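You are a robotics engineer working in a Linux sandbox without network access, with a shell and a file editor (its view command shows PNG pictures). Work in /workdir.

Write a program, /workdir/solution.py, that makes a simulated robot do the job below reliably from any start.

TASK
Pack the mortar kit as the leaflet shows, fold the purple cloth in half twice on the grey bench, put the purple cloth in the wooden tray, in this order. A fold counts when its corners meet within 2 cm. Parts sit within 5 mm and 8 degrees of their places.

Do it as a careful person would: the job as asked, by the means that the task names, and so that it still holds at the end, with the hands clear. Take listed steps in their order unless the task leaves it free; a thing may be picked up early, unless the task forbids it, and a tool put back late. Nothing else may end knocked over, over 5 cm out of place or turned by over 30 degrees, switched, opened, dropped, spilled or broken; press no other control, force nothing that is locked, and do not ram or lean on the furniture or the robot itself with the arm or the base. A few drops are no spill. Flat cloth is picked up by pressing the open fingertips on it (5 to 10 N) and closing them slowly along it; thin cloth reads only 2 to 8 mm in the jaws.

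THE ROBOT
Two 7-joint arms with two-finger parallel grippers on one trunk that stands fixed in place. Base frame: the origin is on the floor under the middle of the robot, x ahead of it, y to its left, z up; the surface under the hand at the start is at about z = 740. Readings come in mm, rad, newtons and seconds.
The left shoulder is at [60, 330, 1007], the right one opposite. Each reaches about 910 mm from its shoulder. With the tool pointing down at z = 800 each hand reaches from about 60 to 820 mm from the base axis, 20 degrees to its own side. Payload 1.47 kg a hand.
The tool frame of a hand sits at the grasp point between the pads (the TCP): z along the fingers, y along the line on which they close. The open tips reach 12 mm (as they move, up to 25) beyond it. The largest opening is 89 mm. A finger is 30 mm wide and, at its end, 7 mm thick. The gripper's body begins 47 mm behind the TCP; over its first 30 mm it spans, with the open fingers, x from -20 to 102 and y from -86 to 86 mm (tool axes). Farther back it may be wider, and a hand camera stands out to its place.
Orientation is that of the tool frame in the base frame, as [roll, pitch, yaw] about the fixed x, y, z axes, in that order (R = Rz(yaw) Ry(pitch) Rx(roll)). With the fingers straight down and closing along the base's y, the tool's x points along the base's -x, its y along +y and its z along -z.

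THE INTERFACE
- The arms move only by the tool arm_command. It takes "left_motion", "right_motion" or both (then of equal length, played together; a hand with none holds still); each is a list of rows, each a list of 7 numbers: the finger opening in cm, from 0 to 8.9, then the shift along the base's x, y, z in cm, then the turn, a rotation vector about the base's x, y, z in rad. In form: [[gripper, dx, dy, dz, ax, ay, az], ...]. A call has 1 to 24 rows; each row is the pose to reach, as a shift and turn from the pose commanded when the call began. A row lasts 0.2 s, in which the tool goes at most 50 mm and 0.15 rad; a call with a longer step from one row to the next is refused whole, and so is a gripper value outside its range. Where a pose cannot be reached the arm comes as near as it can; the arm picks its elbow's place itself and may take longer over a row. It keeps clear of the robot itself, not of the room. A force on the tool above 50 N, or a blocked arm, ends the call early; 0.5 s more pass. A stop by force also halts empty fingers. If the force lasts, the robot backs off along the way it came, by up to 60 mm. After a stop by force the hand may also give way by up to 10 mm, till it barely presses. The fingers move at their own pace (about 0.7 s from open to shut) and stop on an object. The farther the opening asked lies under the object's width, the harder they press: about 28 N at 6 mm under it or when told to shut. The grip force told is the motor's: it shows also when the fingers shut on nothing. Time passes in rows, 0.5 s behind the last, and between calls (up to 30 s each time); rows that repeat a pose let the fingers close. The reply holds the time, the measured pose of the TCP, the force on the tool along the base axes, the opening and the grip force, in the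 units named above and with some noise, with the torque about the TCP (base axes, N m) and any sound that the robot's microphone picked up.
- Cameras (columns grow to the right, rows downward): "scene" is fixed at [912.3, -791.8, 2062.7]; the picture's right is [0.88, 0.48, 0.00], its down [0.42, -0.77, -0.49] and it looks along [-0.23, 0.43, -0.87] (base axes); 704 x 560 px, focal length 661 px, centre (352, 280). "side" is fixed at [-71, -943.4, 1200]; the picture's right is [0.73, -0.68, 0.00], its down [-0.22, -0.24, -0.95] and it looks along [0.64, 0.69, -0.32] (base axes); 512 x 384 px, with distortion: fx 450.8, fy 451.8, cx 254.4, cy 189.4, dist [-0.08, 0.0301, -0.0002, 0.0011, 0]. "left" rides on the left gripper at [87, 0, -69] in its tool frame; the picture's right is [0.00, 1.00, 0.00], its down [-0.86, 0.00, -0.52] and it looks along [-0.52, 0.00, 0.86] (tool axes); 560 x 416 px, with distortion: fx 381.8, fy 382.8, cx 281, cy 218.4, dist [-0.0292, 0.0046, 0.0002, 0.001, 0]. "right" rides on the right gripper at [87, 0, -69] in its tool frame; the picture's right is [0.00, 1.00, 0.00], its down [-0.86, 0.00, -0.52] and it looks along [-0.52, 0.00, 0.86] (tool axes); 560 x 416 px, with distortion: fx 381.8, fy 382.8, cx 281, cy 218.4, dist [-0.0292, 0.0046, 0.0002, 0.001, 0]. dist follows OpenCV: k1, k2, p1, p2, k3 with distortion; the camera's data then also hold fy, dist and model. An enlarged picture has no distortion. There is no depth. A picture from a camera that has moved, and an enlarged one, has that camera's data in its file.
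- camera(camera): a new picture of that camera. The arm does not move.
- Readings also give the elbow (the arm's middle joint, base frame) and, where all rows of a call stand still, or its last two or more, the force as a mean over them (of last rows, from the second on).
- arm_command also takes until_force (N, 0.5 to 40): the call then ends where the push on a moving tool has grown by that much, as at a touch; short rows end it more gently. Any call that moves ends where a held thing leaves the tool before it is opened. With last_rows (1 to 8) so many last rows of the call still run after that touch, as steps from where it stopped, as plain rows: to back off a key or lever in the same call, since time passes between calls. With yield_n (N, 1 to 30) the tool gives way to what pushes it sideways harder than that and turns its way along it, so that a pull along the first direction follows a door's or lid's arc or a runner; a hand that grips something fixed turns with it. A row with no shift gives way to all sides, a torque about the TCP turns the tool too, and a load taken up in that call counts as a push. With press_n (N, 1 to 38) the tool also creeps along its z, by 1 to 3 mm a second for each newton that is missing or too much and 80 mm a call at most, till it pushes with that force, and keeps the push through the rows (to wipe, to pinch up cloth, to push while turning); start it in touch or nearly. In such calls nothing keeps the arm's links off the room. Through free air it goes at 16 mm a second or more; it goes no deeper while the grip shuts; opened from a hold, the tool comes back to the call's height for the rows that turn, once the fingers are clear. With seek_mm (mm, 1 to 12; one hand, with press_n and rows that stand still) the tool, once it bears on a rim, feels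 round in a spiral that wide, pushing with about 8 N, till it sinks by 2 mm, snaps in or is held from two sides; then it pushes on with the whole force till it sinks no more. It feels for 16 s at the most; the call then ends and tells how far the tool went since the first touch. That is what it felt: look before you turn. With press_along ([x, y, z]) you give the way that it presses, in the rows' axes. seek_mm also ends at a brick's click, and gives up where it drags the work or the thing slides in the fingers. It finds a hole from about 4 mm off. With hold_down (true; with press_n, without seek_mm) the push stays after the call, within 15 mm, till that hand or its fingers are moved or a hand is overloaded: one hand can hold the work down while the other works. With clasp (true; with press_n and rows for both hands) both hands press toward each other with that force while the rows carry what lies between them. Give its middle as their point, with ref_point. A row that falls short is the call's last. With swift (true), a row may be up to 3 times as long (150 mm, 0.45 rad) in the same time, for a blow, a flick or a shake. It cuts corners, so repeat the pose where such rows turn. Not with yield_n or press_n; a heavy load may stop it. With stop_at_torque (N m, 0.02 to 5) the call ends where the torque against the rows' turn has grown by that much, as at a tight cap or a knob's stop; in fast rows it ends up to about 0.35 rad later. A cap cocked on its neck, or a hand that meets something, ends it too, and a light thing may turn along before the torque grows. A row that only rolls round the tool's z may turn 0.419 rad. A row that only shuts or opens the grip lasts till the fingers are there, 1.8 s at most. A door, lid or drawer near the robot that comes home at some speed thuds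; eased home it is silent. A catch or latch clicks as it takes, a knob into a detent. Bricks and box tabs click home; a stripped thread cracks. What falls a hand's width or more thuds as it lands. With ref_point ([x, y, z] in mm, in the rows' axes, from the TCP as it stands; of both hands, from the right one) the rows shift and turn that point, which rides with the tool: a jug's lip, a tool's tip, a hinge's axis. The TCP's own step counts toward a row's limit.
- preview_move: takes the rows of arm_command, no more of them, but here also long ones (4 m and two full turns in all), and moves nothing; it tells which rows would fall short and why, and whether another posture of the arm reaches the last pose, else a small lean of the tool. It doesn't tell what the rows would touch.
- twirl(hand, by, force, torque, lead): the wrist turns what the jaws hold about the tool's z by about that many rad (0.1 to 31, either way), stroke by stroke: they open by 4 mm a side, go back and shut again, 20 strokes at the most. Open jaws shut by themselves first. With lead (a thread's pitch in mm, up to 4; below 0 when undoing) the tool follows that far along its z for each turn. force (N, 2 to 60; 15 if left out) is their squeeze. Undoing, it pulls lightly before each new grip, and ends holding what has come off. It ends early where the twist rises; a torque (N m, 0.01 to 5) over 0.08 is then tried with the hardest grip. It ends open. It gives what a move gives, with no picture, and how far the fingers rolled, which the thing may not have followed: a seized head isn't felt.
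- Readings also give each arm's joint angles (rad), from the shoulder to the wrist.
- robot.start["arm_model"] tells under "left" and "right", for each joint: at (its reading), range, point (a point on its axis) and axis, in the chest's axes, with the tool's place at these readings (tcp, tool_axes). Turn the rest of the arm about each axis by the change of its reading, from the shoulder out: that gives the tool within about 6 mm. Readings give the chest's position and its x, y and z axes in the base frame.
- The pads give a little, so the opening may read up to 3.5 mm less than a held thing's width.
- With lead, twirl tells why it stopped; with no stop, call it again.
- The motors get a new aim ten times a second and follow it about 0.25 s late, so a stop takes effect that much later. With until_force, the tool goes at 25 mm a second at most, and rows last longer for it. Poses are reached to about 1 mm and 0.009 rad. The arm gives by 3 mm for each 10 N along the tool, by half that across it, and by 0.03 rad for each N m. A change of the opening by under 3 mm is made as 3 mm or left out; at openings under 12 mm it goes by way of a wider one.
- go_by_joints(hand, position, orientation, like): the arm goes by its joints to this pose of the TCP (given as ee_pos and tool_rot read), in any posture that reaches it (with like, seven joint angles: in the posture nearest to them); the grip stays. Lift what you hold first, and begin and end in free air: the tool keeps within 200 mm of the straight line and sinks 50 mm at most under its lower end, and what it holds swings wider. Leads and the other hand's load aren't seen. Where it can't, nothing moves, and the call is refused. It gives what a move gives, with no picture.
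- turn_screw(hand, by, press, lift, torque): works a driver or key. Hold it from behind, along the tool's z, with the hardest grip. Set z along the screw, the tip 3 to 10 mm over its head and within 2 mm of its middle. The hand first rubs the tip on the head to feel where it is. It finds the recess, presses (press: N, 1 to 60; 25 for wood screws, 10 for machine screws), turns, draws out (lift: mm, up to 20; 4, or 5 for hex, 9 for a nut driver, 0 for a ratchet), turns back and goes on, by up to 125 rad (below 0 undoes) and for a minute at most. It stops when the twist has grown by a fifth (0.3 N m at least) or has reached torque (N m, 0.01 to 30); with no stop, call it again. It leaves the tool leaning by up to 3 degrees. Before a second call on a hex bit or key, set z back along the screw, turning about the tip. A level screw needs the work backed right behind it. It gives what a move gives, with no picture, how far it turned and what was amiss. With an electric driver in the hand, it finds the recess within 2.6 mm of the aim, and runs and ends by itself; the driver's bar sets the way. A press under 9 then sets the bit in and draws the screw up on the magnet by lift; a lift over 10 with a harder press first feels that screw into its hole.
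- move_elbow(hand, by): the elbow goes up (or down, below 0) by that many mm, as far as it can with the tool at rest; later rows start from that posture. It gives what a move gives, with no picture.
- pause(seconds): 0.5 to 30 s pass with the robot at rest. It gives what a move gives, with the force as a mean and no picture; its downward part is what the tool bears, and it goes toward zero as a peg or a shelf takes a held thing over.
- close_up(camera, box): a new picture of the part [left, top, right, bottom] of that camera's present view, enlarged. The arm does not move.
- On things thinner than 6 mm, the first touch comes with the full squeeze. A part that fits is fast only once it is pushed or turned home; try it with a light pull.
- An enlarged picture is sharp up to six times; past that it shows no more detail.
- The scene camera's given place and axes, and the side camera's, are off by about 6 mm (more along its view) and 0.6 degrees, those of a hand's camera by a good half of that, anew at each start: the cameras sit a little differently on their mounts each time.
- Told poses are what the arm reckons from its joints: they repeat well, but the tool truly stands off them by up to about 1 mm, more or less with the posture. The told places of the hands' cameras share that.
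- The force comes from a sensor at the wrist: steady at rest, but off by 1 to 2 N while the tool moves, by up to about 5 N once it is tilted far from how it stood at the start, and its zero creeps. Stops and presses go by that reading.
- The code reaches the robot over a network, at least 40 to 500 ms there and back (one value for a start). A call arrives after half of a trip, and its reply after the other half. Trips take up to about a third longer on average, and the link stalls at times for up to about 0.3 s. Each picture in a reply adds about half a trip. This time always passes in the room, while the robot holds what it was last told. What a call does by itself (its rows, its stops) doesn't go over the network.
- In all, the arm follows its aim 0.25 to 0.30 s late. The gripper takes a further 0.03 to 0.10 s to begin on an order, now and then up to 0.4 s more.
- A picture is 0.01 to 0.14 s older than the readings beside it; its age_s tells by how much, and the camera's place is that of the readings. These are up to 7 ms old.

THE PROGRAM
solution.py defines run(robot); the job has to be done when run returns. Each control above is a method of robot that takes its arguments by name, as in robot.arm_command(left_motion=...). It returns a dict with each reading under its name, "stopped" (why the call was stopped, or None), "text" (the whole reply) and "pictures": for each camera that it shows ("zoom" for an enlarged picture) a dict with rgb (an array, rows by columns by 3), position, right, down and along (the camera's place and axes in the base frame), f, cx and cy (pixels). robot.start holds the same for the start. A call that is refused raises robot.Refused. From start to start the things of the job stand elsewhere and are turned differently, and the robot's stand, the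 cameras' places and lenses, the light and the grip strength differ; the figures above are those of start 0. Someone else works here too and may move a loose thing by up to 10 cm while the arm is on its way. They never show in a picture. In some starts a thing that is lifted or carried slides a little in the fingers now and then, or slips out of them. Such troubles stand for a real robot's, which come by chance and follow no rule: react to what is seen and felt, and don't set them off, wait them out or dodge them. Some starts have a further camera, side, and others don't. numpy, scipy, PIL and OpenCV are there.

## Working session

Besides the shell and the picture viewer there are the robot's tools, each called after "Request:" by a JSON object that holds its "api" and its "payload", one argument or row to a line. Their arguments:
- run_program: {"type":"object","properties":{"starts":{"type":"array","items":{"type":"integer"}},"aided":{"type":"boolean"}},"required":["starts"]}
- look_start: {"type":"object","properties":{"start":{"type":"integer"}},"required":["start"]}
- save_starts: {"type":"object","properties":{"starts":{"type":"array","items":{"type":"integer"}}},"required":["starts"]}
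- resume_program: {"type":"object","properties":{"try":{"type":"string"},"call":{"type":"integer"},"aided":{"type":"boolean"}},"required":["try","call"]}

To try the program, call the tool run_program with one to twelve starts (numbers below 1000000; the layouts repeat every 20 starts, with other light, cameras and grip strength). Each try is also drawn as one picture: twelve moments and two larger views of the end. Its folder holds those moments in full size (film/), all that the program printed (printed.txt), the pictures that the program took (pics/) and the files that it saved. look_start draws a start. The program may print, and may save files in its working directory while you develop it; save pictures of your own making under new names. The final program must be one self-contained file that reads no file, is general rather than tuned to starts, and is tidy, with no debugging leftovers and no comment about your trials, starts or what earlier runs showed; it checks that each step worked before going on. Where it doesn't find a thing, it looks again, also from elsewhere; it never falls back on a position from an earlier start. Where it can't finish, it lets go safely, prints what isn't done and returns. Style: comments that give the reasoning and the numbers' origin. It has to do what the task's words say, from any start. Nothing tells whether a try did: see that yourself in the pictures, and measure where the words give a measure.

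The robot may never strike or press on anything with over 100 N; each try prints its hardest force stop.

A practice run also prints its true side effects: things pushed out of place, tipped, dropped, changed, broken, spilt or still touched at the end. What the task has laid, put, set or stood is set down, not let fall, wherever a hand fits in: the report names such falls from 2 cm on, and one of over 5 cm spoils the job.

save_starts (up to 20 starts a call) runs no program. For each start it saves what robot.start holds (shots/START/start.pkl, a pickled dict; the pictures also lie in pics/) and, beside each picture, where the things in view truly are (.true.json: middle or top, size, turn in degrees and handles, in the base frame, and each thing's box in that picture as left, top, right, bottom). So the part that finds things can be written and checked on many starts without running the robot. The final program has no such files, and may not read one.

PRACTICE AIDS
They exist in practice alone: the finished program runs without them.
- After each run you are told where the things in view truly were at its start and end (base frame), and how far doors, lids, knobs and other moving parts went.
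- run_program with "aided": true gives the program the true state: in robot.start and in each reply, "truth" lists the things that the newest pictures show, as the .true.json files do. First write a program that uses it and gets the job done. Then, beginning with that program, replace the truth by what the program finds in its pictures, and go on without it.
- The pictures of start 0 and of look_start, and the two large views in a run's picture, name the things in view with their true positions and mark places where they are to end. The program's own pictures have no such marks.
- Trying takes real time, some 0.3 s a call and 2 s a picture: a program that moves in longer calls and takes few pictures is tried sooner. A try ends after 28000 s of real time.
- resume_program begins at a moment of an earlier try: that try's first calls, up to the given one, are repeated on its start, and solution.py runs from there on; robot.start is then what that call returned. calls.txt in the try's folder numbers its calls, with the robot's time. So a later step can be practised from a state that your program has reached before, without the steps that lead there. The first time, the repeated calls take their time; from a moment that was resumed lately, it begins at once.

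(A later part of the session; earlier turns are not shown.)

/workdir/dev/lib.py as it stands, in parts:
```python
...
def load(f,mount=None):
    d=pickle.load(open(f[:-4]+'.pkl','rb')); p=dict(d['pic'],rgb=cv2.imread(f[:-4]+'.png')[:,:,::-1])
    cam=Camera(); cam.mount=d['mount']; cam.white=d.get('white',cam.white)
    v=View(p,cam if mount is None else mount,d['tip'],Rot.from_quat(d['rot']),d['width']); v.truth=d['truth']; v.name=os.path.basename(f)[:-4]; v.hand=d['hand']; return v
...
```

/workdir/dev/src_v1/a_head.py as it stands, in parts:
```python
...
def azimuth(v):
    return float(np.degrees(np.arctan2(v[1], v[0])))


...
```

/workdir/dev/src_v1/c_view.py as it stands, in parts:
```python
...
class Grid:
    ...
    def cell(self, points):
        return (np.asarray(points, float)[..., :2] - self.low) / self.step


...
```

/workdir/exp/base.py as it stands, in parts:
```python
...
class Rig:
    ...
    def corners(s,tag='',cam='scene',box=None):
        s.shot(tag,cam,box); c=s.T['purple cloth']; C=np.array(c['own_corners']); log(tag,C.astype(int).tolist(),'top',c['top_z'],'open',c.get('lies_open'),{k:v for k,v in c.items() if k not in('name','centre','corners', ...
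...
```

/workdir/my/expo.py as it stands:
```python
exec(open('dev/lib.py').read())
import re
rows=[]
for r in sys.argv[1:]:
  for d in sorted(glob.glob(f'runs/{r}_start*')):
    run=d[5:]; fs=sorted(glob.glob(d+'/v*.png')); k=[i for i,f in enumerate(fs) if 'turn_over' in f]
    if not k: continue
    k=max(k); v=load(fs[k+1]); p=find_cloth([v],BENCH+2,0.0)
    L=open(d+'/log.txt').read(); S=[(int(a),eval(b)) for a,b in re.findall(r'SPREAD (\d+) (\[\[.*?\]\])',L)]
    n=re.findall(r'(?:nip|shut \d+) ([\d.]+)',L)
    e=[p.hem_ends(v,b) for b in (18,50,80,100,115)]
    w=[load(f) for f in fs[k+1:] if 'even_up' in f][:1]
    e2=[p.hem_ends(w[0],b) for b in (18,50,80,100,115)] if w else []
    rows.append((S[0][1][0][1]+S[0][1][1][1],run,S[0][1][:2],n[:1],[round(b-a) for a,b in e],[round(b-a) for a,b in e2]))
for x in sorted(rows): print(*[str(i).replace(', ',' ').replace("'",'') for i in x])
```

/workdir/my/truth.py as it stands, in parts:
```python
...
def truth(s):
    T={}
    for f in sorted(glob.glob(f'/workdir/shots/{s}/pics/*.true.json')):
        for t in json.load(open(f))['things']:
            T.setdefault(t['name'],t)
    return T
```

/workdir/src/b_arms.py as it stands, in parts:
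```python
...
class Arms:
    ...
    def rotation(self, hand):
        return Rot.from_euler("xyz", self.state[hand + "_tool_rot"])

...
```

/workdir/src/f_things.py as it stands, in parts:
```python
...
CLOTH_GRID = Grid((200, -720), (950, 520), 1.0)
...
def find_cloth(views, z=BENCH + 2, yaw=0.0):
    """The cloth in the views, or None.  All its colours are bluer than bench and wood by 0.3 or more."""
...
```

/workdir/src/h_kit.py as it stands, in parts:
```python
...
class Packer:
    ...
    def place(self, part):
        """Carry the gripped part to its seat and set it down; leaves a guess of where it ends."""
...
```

View /workdir/my/m.png

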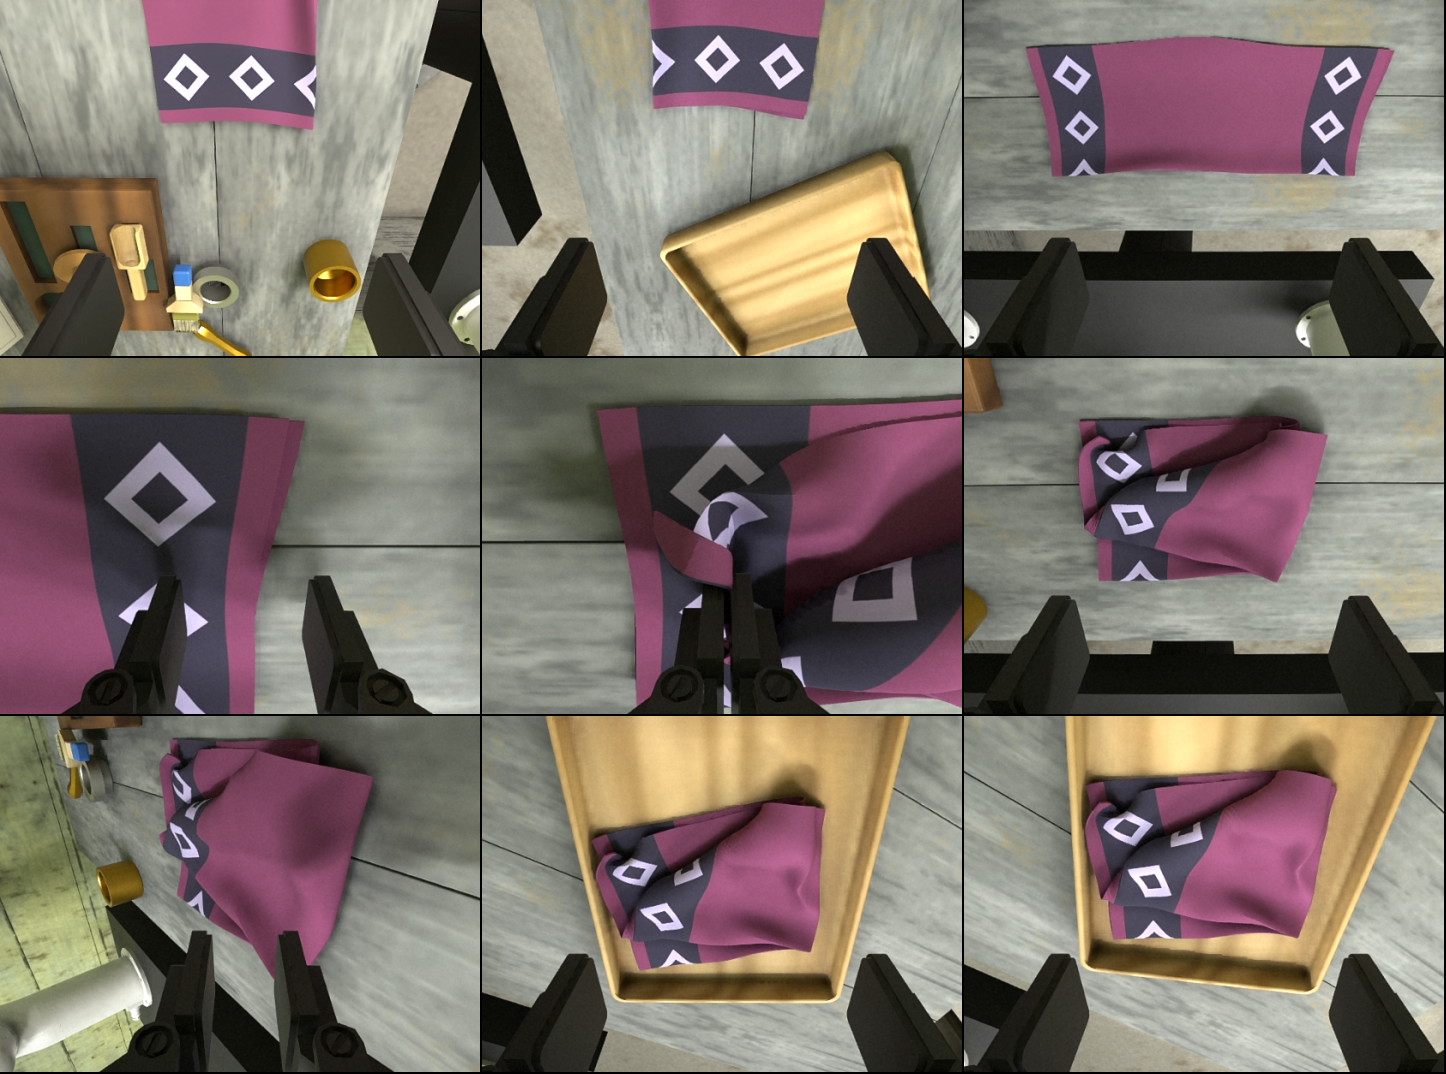

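```bash
cd /workdir && python my/expo.py 065; cat > my/band.py <<'EOF'
exec(open('dev/lib.py').read())
from multiprocessing import Pool
def one(d):
    fs=sorted(glob.glob(d+'/v*.png')); k=[i for i,f in enumerate(fs) if 'turn_over' in f]
    out=[]
    for f in [f for f in fs[max(k)+1:] if f.endswith('_see.png')]:
        v=load(f); T=v.truth.get('purple cloth'); 
        if not T: continue
        z=747 if T['centre'][2]>748 else 742
        p=find_cloth([v],z,azimuth(v.rotation.apply([1,0,0])))
        if not p or not p.whole: continue
        cells=tuple(np.round(CLOTH_GRID.cell(p.points)).astype(int).T); mask=np.zeros(CLOTH_GRID.shape,bool); mask[cells]=True
        band=ndimage.distance_transform_edt(mask&~p.ground)>5
        q=CLOTH_GRID.place(np.argwhere(band),z); dist=(p.corners[2]-q)@p.left
        out.append((int(dist.min()),int(dist.max())))
    return d[5:],out
ds=sum([sorted(glob.glob(f'runs/{r}_start*')) for r in sys.argv[1:]],[])
with Pool(4) as P:
    for x in P.map(one,ds): print(*x,end='; ')
EOF
python my/band.py 046 047 065 | tr -d ,
```

```text
-149 065_start107 [[-93 -135 4] [-4 -14 14]] [2.0] [-2 0 0 -2 -1] []
11 065_start54 [[0 6 10] [1 5 4]] [7.6] [0 2 6 8 8] []
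14 065_start57 [[-3 6 10] [-2 8 6]] [4.3] [2 4 8 12 12] []
15 065_start103 [[-5 9 12] [-1 6 3]] [10.4] [0 0 4 8 9] []
15 065_start61 [[-1 9 10] [1 6 3]] [11.3] [1 0 6 8 8] []
16 065_start53 [[-3 8 11] [-2 8 6]] [10.4] [0 2 6 10 10] []
17 065_start34 [[-2 10 10] [1 7 3]] [11.2] [1 0 5 8 6] []
19 065_start44 [[-3 12 10] [-1 7 4]] [11.2] [1 0 4 6 6] []
23 065_start56 [[-2 12 10] [-2 11 6]] [11.1] [0 2 4 6 6] []
23 065_start64 [[-1 14 9] [1 9 3]] [11.6] [1 1 2 2 2] []
24 065_start41 [[0 13 11] [0 11 3]] [10.4] [1 0 2 4 4] []
24 065_start59 [[-3 14 10] [-1 10 3]] [11.2] [1 1 2 4 2] []
046_start52 [(19 72) (19 71) (18 71)]; 046_start53 [(22 72) (22 72) (17 73)]; 046_start54 [(17 70) (18 71) (18 69)]; 046_start55 [(18 73) (18 74) (18 75)]; 046_start56 [(11 70) (11 71) (18 73)]; 046_start57 [(13 68) (13 68) (21 74)]; 046_start58 [(18 74) (19 74) (18 74)]; 046_start59 [(17 72) (18 72) (19 72) (17 71)]; 046_start60 [(19 73) (19 73) (17 71)]; 046_start61 [(18 72) (18 73) (34 85) (26 79) (18 73)]; 046_start64 [(19 75) (19 75) (19 77)]; 046_start68 [(18 74) (18 73) (17 73)]; 047_start33 [(19 74) (14 71)]; 047_start34 [(18 75) (18 75)]; 047_start38 [(19 74) (16 72)]; 047_start41 [(19 74) (17 73)]; 047_start44 [(19 75) (18 73)]; 047_start48 [(19 74) (17 72)]; 047_start49 [(18 74) (14 72)]; 047_start53 [(18 75) (17 72)]; 047_start55 [(20 74) (18 72)]; 047_start57 [(13 70) (26 80)]; 047_start59 [(19 75) (17 75)]; 047_start61 [(17 75) (18 90)]; 065_start103 [(10 69) (19 73)]; 065_start107 [(3 93) (6 88) (5 89)]; 065_start34 [(18 72) (18 73)]; 065_start41 [(18 74) (18 73)]; 065_start44 [(19 75) (15 71)]; 065_start53 [(12 69) (18 73)]; 065_start54 [(17 70) (18 72)]; 065_start56 [(19 74) (19 74)]; 065_start57 [(13 68) (33 87)]; 065_start59 [(19 75) (18 75)]; 065_start61 [(19 73) (18 71)]; 065_start64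 [(18 74) (18 74)]; 
```

```bash
cd /workdir && ls src dev my && wc -l src/*.py
```

```text
dev:
c1.py
chooks.py
cloth_only.py
f1.py
full_v1.py
g1.py
g2.py
h1.py
h2.py
h3.py
h4.py
h5.py
hooks.py
k1.py
k2.py
lib.py
src_v1
tune.py

my:
b.png
band.py
blank.png
cl.sh
expo.py
fl.py
flap.py
judge.py
last.sh
lastn.sh
leaf.png
m.png
m2.png
mont.py
nip.sh
parts0.png
parts55.png
rel.py
scenes0.png
scenes1.png
scenes2.png
scenes3.png
scenes4.png
st.sh
truth.py

src:
a_head.py
b_arms.py
c_view.py
d_calib.py
e_shapes.py
f_things.py
g_scene.py
h_kit.py
i_cloth.py
j_run.py
   48 src/a_head.py
  164 src/b_arms.py
  125 src/c_view.py
   78 src/d_calib.py
  185 src/e_shapes.py
  184 src/f_things.py
  125 src/g_scene.py
  282 src/h_kit.py
  342 src/i_cloth.py
   20 src/j_run.py
 1553 total
```

```bash
cd /workdir && cat src/i_cloth.py
```

```text
# ---------------------------------------------------------------------------- folding the cloth

BOTH = {"left": 1, "right": -1}     # on which side of the cloth each hand works
FLAT_PINCH = 54.0       # opening for gathering flat cloth; wider leaves a ridge, narrower slips
EDGE_PINCH = 46.0       # opening for pushing an edge up against the other finger
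GRIP_LINE = 64.0        # the strip is held this far from its open side, just short of its middle
FLAP_END = 40.0         # the pinched hem unrolls to 44; the way into the tray takes the extra 4 back
FLAP_ARC = 150.0
NEAREST_STRIP = 480.0   # with the strip's open side nearer than this the wrists meet the trunk
TRAY_FLOOR = BENCH + 5


class Mishap(Exception):
    """A move with the cloth has to be broken off."""


class Folder:
    """Folds the cloth and takes it to the tray.

    First fold: both hands pinch up the long middle line, so that the halves hang alike, and lay
    them down as a strip.  Second fold: the right hand turns the strip's right end, the flap, over
    onto its left end.  Then it nips the round side of the packet and draws it into the tray, the
    corners trailing.  Each step is repeated from a fresh look until the cloth is seen as it should be.
    """

    def __init__(self, scene):
        self.scene, self.arms, self.things = scene, scene.arms, scene.things
        self.depth = self.length = None     # the open cloth's sides

    def first_fold(self):
        for _ in range(5):
            cloth = self.see_ends()
            if self.depth is None:
                self.depth, self.length = cloth.depth, cloth.length
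            if self.is_strip(cloth):
                return
            if cloth.depth < 0.75 * self.depth or cloth.length < 0.9 * self.length:
                break
            self.attempt(self.lift_and_lay, cloth)
        raise GiveUp("the cloth does not come to lie in even halves")

    def second_fold(self):
        self.scene.park("left")
        self.arms.settle("right", mirrored("right", 450, 200, BENCH + 200), 0.0)
        for _ in range(5):
            cloth = self.see_folded()
            # The flap may be a little short in the tray, but here it has the way there before it.
            if self.is_packet(cloth) and self.even_up(9.0):
                return
            if not self.is_strip(cloth):
                break
            self.attempt(self.turn_over, cloth)
        raise GiveUp("the corners do not meet in the second fold")

    def transfer(self):
        for _ in range(5):
            if not self.things["tray"].covers(self.scene.cloth.centre):
                self.see_tray()
            packet, tray = self.see_folded(), self.things["tray"]
            if not self.is_packet(packet):
                break
            if all(tray.covers(corner, -2.0) for corner in packet.corners) and self.even_up(13.0):
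                return
            if any(tray.covers(corner, 30.0) for corner in packet.corners):
                break
            self.attempt(self.draw_into_tray, packet)
        raise GiveUp("the cloth does not come to lie folded inside the tray")

    def attempt(self, move, cloth):
        try:
            move(cloth)
        except Mishap:
            self.scene.let_go()

    def check(self, why, *holding):
        """Break off if an arm has run into something, or if one of these hands has lost the cloth."""
        collided = why and "fell short" not in why and "left the tool" not in why
        if collided or not all(self.arms.grips(hand) for hand in holding):
            raise Mishap

    def check_unmoved(self, cloth, *hands):
        """Break off if the cloth has been moved since it was measured."""
        if any(cloth.has_moved(self.arms.look(hand)) for hand in hands):
            raise Mishap

    # -- looking

    def floor(self, p):
        return TRAY_FLOOR if self.things["tray"].covers(p) else BENCH

    def see(self, stations):
        """Find the cloth from poses that depend on where it lies; stations(cloth) gives hand -> pose."""
        for attempt in range(4):
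            guess = self.scene.cloth
            if guess:
                goals = {hand: np.r_[in_reach(hand, p[:3]), p[3:]] for hand, p in stations(guess).items()}
                for hand in goals:
                    self.scene.rise(hand)
                self.arms.go(goals)
                views = [self.arms.look(hand) for hand in goals]
                self.scene.cloth = cloth = find_cloth(views, self.floor(guess.centre) + 2, guess.yaw)
                if cloth and cloth.whole and np.linalg.norm(cloth.centre - guess.centre) < 25:
                    return cloth
            if not self.scene.cloth or attempt:
                self.scene.park("left")
                self.scene.cloth = find_cloth(self.scene.survey("right", attempt))
        raise GiveUp("the cloth cannot be seen as a whole")

    def see_ends(self):
        """Each hand looks at the end that it would grip."""
        for hand, side in BOTH.items():
            self.scene.rise(hand, BENCH + 200)
            self.arms.settle(hand, mirrored(hand, 450, 330, BENCH + 200), -90.0 * side)
        return self.see(lambda cloth: {
            hand: pose(at_height(cloth.centre + side * cloth.left * (cloth.length / 2 - 15), BENCH + 200),
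                       cloth.yaw - 90 * side, 89) for hand, side in BOTH.items()})

    def see_folded(self):
        """The right hand's camera looks straight down on the folded cloth's open side."""
        return self.see(lambda cloth: {"right": pose(at_height(
            cloth.centre + cloth.ahead * (cloth.depth / 2 - 35), BENCH + 70 + cloth.length / 2), cloth.yaw, 89)})

    def see_tray(self):
        """Make sure of where the tray stands, from the same side as the way into it is worked."""
        tray, yaw = self.things["tray"], azimuth(self.tray_axis()) + 90
        above = in_reach("right", at_height(tray.place + 60 * heading(yaw), BENCH + 240))
        self.scene.travel("right", pose(above, yaw, 89))
        if not self.scene.find("tray", [self.arms.look("right")], tray.place):
            self.scene.search("tray", "right")

    def is_strip(self, cloth):
        """Corners that miss each other by 2 cm make the strip deeper or longer by 1 cm or more."""
        return (abs(cloth.depth - self.depth / 2) < 10 and abs(cloth.length - self.length) < 16
                and cloth.square > 0.85)

    def is_packet(self, cloth):
        """The layers fan out at the round side, which adds up to 1 cm to the depth."""
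        return (abs(cloth.depth - self.depth / 2) < 20 and abs(cloth.length - self.length / 2) < 16
                and cloth.square > 0.82)

    # -- the first fold

    def pinch(self, cloth, poses, shift, force):
        """Press the open fingertips on the cloth and close them slowly, the hands moving by shift."""
        arms, paths = self.arms, {}
        for height in (75, 12):
            self.check(arms.go({hand: np.r_[p[:2], BENCH + height - tip_short(p[6]), p[3:]]
                                for hand, p in poses.items()}))
        self.check_unmoved(cloth, *poses)
        for hand in poses:
            arms.touch(hand)
            start = arms.now(hand)
            end = pose(start[:3] + shift, start[3], 0)
            rows = np.r_[[start] * 3, np.linspace(start, end, 7 if np.any(shift) else 11), [end] * 3]
            rows[:, 2] += tip_short(start[6]) - tip_short(rows[:, 6])
            paths[hand] = rows
        self.check(arms.play(paths, press_n=force), *poses)

    def strip_place(self, cloth):
        """Where the middle of the strip's open side is to lie.

        The strip and the fingers that work round it must keep off board and tray, and all must be
        in reach.  Within that, it is best in line with the tray and near where the cloth lies.
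        """
        half, width, tray = self.length / 2, self.depth / 2, self.things["tray"]
        room = np.concatenate([dotted(contour(profile, 0), 12.0)[0] for profile in (
            [(-width - 45, half + 6), (45, half + 6)], [(-GRIP_LINE - 15, half + 36), (-GRIP_LINE + 15, half + 36)])])
        nearest = max(self.scene.front + width + 20, NEAREST_STRIP)
        places = Grid((nearest, cloth.centre[1] - 90), (nearest + 200, cloth.centre[1] + 90), 5.0)
        places = places.points(BENCH).reshape(-1, 3)
        entry = tray.place - 200 * self.tray_axis()
        cost = np.abs(places[:, 0] - GRIP_LINE - min(entry[0], 520)) + 0.3 * np.abs(places[:, 1] - cloth.centre[1])
        for thing in (self.things["board"], tray):
            own = thing.own((places[:, None] + room).reshape(-1, 3))[:, :2]
            gap = (np.abs(own) - thing.shape.plan[0][:, :2].max(0)).max(1).reshape(len(places), -1).min(1)
            cost += 30 * np.maximum(10 - gap, 0)
        for hand, far in (("right", (-14, half, 0)), ("left", (-GRIP_LINE, 80, 0))):
            cost += 30 * np.maximum(np.linalg.norm((places + far - SHOULDER[hand])[:, :2], axis=1) - REACH + 10, 0)
        return places[cost.argmin()]

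    def lift_and_lay(self, cloth):
        arms, ahead, poses = self.arms, heading(0), {}
        for (hand, side), corners in zip(BOTH.items(), (cloth.corners[2:], cloth.corners[:2])):
            # The fingers take in the hem, unless the tray or the board stands right beside it.
            for inside in (11, 17, 23, 29):
                grip = corners.mean(0) - side * cloth.left * inside
                if not any(self.things[name].covers(grip, 22.0) for name in ("tray", "board")):
                    break
            poses[hand] = pose(grip, cloth.yaw - 90 * side, FLAT_PINCH)
        goal = self.strip_place(cloth)
        self.pinch(cloth, poses, np.zeros(3), 8.0)
        grips = [arms.tip(hand) for hand in BOTH]
        middle, yaw = np.mean(grips, axis=0), azimuth(grips[0] - grips[1]) - 90
        # The cloth does not stretch: 2 mm of slack a side keeps it from being pulled out of the jaws.
        half = np.linalg.norm(grips[0] - grips[1]) / 2 - 2
        hang = self.depth / 2 - FLAT_PINCH / 2
        end = goal - ahead * (hang + 2)

        def both(p, height, yaw=0.0, lean=0.0, opening=0.0):
            return {hand: pose(at_height(p, BENCH + height) + side * half * heading(yaw + 90),
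                               yaw - 90 * side, opening, (lean, 0)) for hand, side in BOTH.items()}

        # Up till it hangs clear of board and tray, over, and down toward the robot so that it trails.
        self.check(arms.through([both(middle, hang + 40, yaw), both(end + ahead * 180, hang + 40)], 18.0), *BOTH)
        self.check(arms.go(both(end + ahead * 180, hang + 40), rows=3), *BOTH)
        self.check(arms.go(both(end + ahead * 86, hang - 20, lean=6), rows=10), *BOTH)
        self.scene.cloth = Outline(goal - ahead * self.depth / 4, 0.0, self.depth / 2, self.length)
        self.check(arms.go(both(end, 16, lean=20), rows=14))
        arms.go(both(end, 16, lean=20, opening=24), rows=4)
        # Drawing the open fingers on toward the robot smooths the crease out.
        self.check(arms.go(both(end - ahead * 47, 31, lean=20, opening=24), step=12.0))
        arms.go(both(end - ahead * 47, 115, opening=24))

    # -- the second fold

    def turn_over(self, strip):
        arms, hand, corner = self.arms, "right", strip.corners[2]
        start, end = strip.corners[1:3] - strip.ahead * GRIP_LINE
        # The outer finger starts 5 off the edge and pushes it up against the inner one, which stays.
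        self.pinch(strip, {hand: pose(start + strip.left * (EDGE_PINCH / 2 - 5), strip.yaw, EDGE_PINCH)},
                   strip.left * EDGE_PINCH / 2, 6.0)
        # A triangular way keeps the cloth slack, so that the lower half is hardly dragged along.
        start, end = arms.tip(hand), at_height(end - strip.left * (FLAP_END + 4), BENCH + 18)
        share = np.linspace(0, 1, 25)[1:, None]
        way = start + share * (end - start) + FLAP_ARC * UP * np.maximum(1 - np.hypot(2 * share - 1, 0.06), 0)
        self.check(arms.play({hand: [pose(p, strip.yaw, 0) for p in way]}), hand)
        # The lower corner still shows, and the flap follows it if it has been dragged.
        lower = find_cloth([arms.look(hand)], BENCH + 3, strip.yaw)
        if lower:
            found = lower.points[(lower.points @ (strip.ahead + strip.left)).argmax()]
            corner = found if np.linalg.norm(found - corner) < 30 else corner
        release = corner - strip.ahead * (GRIP_LINE + 1) - strip.left * FLAP_END
        self.scene.cloth = Outline(strip.centre + strip.left * self.length / 4, strip.yaw, strip.depth, self.length / 2)
        self.check(arms.move(hand, to=at_height(release, BENCH + 15), rows=2))
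        arms.move(hand, opening=26, rows=4)
        self.check(arms.move(hand, by=strip.left * 45, step=10.0))
        arms.move(hand, by=UP * 45)
        self.press_hem(at_height(corner, BENCH + 2), strip)

    def press_hem(self, corner, cloth):
        """The pinch leaves the hem bent up; stroke it flat with the shut fingers, a finger's width at a time."""
        arms, hand = self.arms, "right"
        for back in (14, 48, 82):
            spot = corner - cloth.ahead * back
            way = [pose(at_height(spot - cloth.left * inside, corner[2] + height), cloth.yaw, 0)
                   for inside, height in ((36, 38), (36, 12), (8, 7))]
            self.check(arms.play({hand: between(arms.now(hand), way[0], rows=3) + between(*way[:2], rows=2)
                                  + between(*way[1:], rows=4)}))
            arms.play({hand: [arms.now(hand)] * 4}, press_n=6.0)
            arms.move(hand, by=UP * 30)

    def even_up(self, allowed):
        """Draw the flap out if it ends more than `allowed` short.  Returns whether the corners meet.

        The top corner stands about 10 above the others, which leaves 17 of the task's 2 cm.
        """
        arms, hand, opening, stroke = self.arms, "right", 28.0, 14.0
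        for strokes_left in (2, 1, 0):
            packet = self.scene.cloth
            corner, floor = packet.corners[2], self.floor(packet.centre)
            above = at_height(corner - packet.ahead * 60 - packet.left * 15, BENCH + 110)
            arms.go({hand: pose(above, packet.yaw, 89)})
            view = arms.look(hand)
            flap, longest = packet.hem_ends(view, 18)
            if longest - flap <= allowed or not strokes_left:
                return longest - flap < 17
            # One finger pins the lower layers just outside the flap; the other slides the flap up to it.
            spot = corner - packet.ahead * 50 + packet.left * (packet.hem_ends(view, 50)[0] + 4 - opening / 2)
            arms.go({hand: pose(at_height(spot, floor + 35), packet.yaw, opening)}, rows=4)
            arms.touch(hand, 40.0)
            if arms.tip(hand)[2] < floor + 10:      # else a finger has met the tray's rim
                start, end = arms.now(hand), arms.target(hand, by=packet.left * stroke / 2, opening=opening - stroke)
                arms.play({hand: [start] * 3 + between(start, end, rows=4) + [end] * 2}, press_n=3.0)
            arms.move(hand, by=UP * 40, step=10.0)
            self.see_folded()

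    # -- into the tray

    def tray_axis(self):
        """The way into the tray: across its longer sides, away from the cloth."""
        return heading(wrap(self.things["tray"].yaw + 90, -90, 180))

    def nip(self, packet):
        """Hold the packet down with the left hand and take its round side in the right one.

        Pinching from above misses the lowest layer, so the hand leans over till one finger lies on
        the bench, and that finger pushes the fold in between the jaws.  The lean is nearly the most
        that keeps the gripper's body off the bench.
        """
        arms, left, lean = self.arms, packet.left, 52.0
        nose = at_height(packet.edge(packet.corners[2] - packet.ahead * 62, -left), BENCH)
        fingers = left * np.sin(np.radians(lean)) - UP * np.cos(np.radians(lean))
        closing = np.cross(fingers, packet.ahead)
        closing *= np.sign(closing[2])

        def lower_finger_at(inside, height, opening):
            gap = max(opening, 7.0)
            tip = nose + left * inside + UP * (height + 7 * closing[2]) + closing * gap / 2 + fingers * tip_short(gap)
            return pose(tip, packet.yaw, opening, left * lean)

        def holder_at(inside, height):
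            return pose(nose + left * inside + UP * height, packet.yaw, 0, -left * 20)

        self.check(arms.go({"right": lower_finger_at(-10, 60, 24)}))
        self.check_unmoved(packet, "right")
        self.check(arms.go({"left": holder_at(140, 110)}))
        self.check(arms.go({"left": holder_at(80, 16), "right": lower_finger_at(-10, 7, 24)}))
        arms.touch("left", force=8.0)
        arms.touch("right", force=2.0)
        bench = arms.tip("right")[2] - lower_finger_at(-10, 0, 24)[2]
        self.check(arms.go({"right": lower_finger_at(14, bench, 24)}, rows=5))
        shut = lower_finger_at(18, bench + 3, 0)
        why = arms.play({"right": between(arms.now("right"), shut, rows=5) + [shut] * 3})
        arms.go({"left": holder_at(110, 60)})
        self.scene.park("left")
        self.check(why, "right")

    def draw_into_tray(self, packet):
        """Draw the packet along the bench and over the rim.  Its layers would part if it hung freely."""
        arms, hand = self.arms, "right"
        self.nip(packet)
        start, tray, axis = arms.now(hand), self.things["tray"], self.tray_axis()
        first, last = at_height(start, BENCH), tray.place - axis * 150
        pull = np.linalg.norm(last - first) / 3
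        rows = []
        for t in np.linspace(0, 1, 15)[1:]:
            # A cubic curve leaves along the packet and arrives along the tray's axis.
            p = ((1 - t) ** 2 * ((1 + 2 * t) * first - 3 * t * pull * packet.left)
                 + t ** 2 * ((3 - 2 * t) * last - 3 * (1 - t) * pull * axis))
            yaw = packet.yaw + t * (azimuth(axis) + 90 - packet.yaw)
            height = np.interp(t, [0, 0.6], [start[2], BENCH + 60])
            rows.append(pose(at_height(p, height), yaw, 0, heading(yaw + 90) * (52 - 27 * t)))
        self.check(arms.play({hand: rows}), hand)
        self.scene.cloth = Outline(tray.place, azimuth(axis) + 90, packet.depth, packet.length)
        # The hand ends as near the far wall as its opening fingers allow, which brings the corners in.
        self.check(arms.move(hand, to=tray.place + axis * 52 + UP * 50, step=14.0))
        self.check(arms.move(hand, to=tray.place + axis * 72 + UP * 19, step=10.0))
        arms.move(hand, by=UP * 4, opening=24, rows=4)
        arms.move(hand, by=axis * 16 + UP * 30, step=8.0)
        arms.move(hand, by=UP * 80)
```

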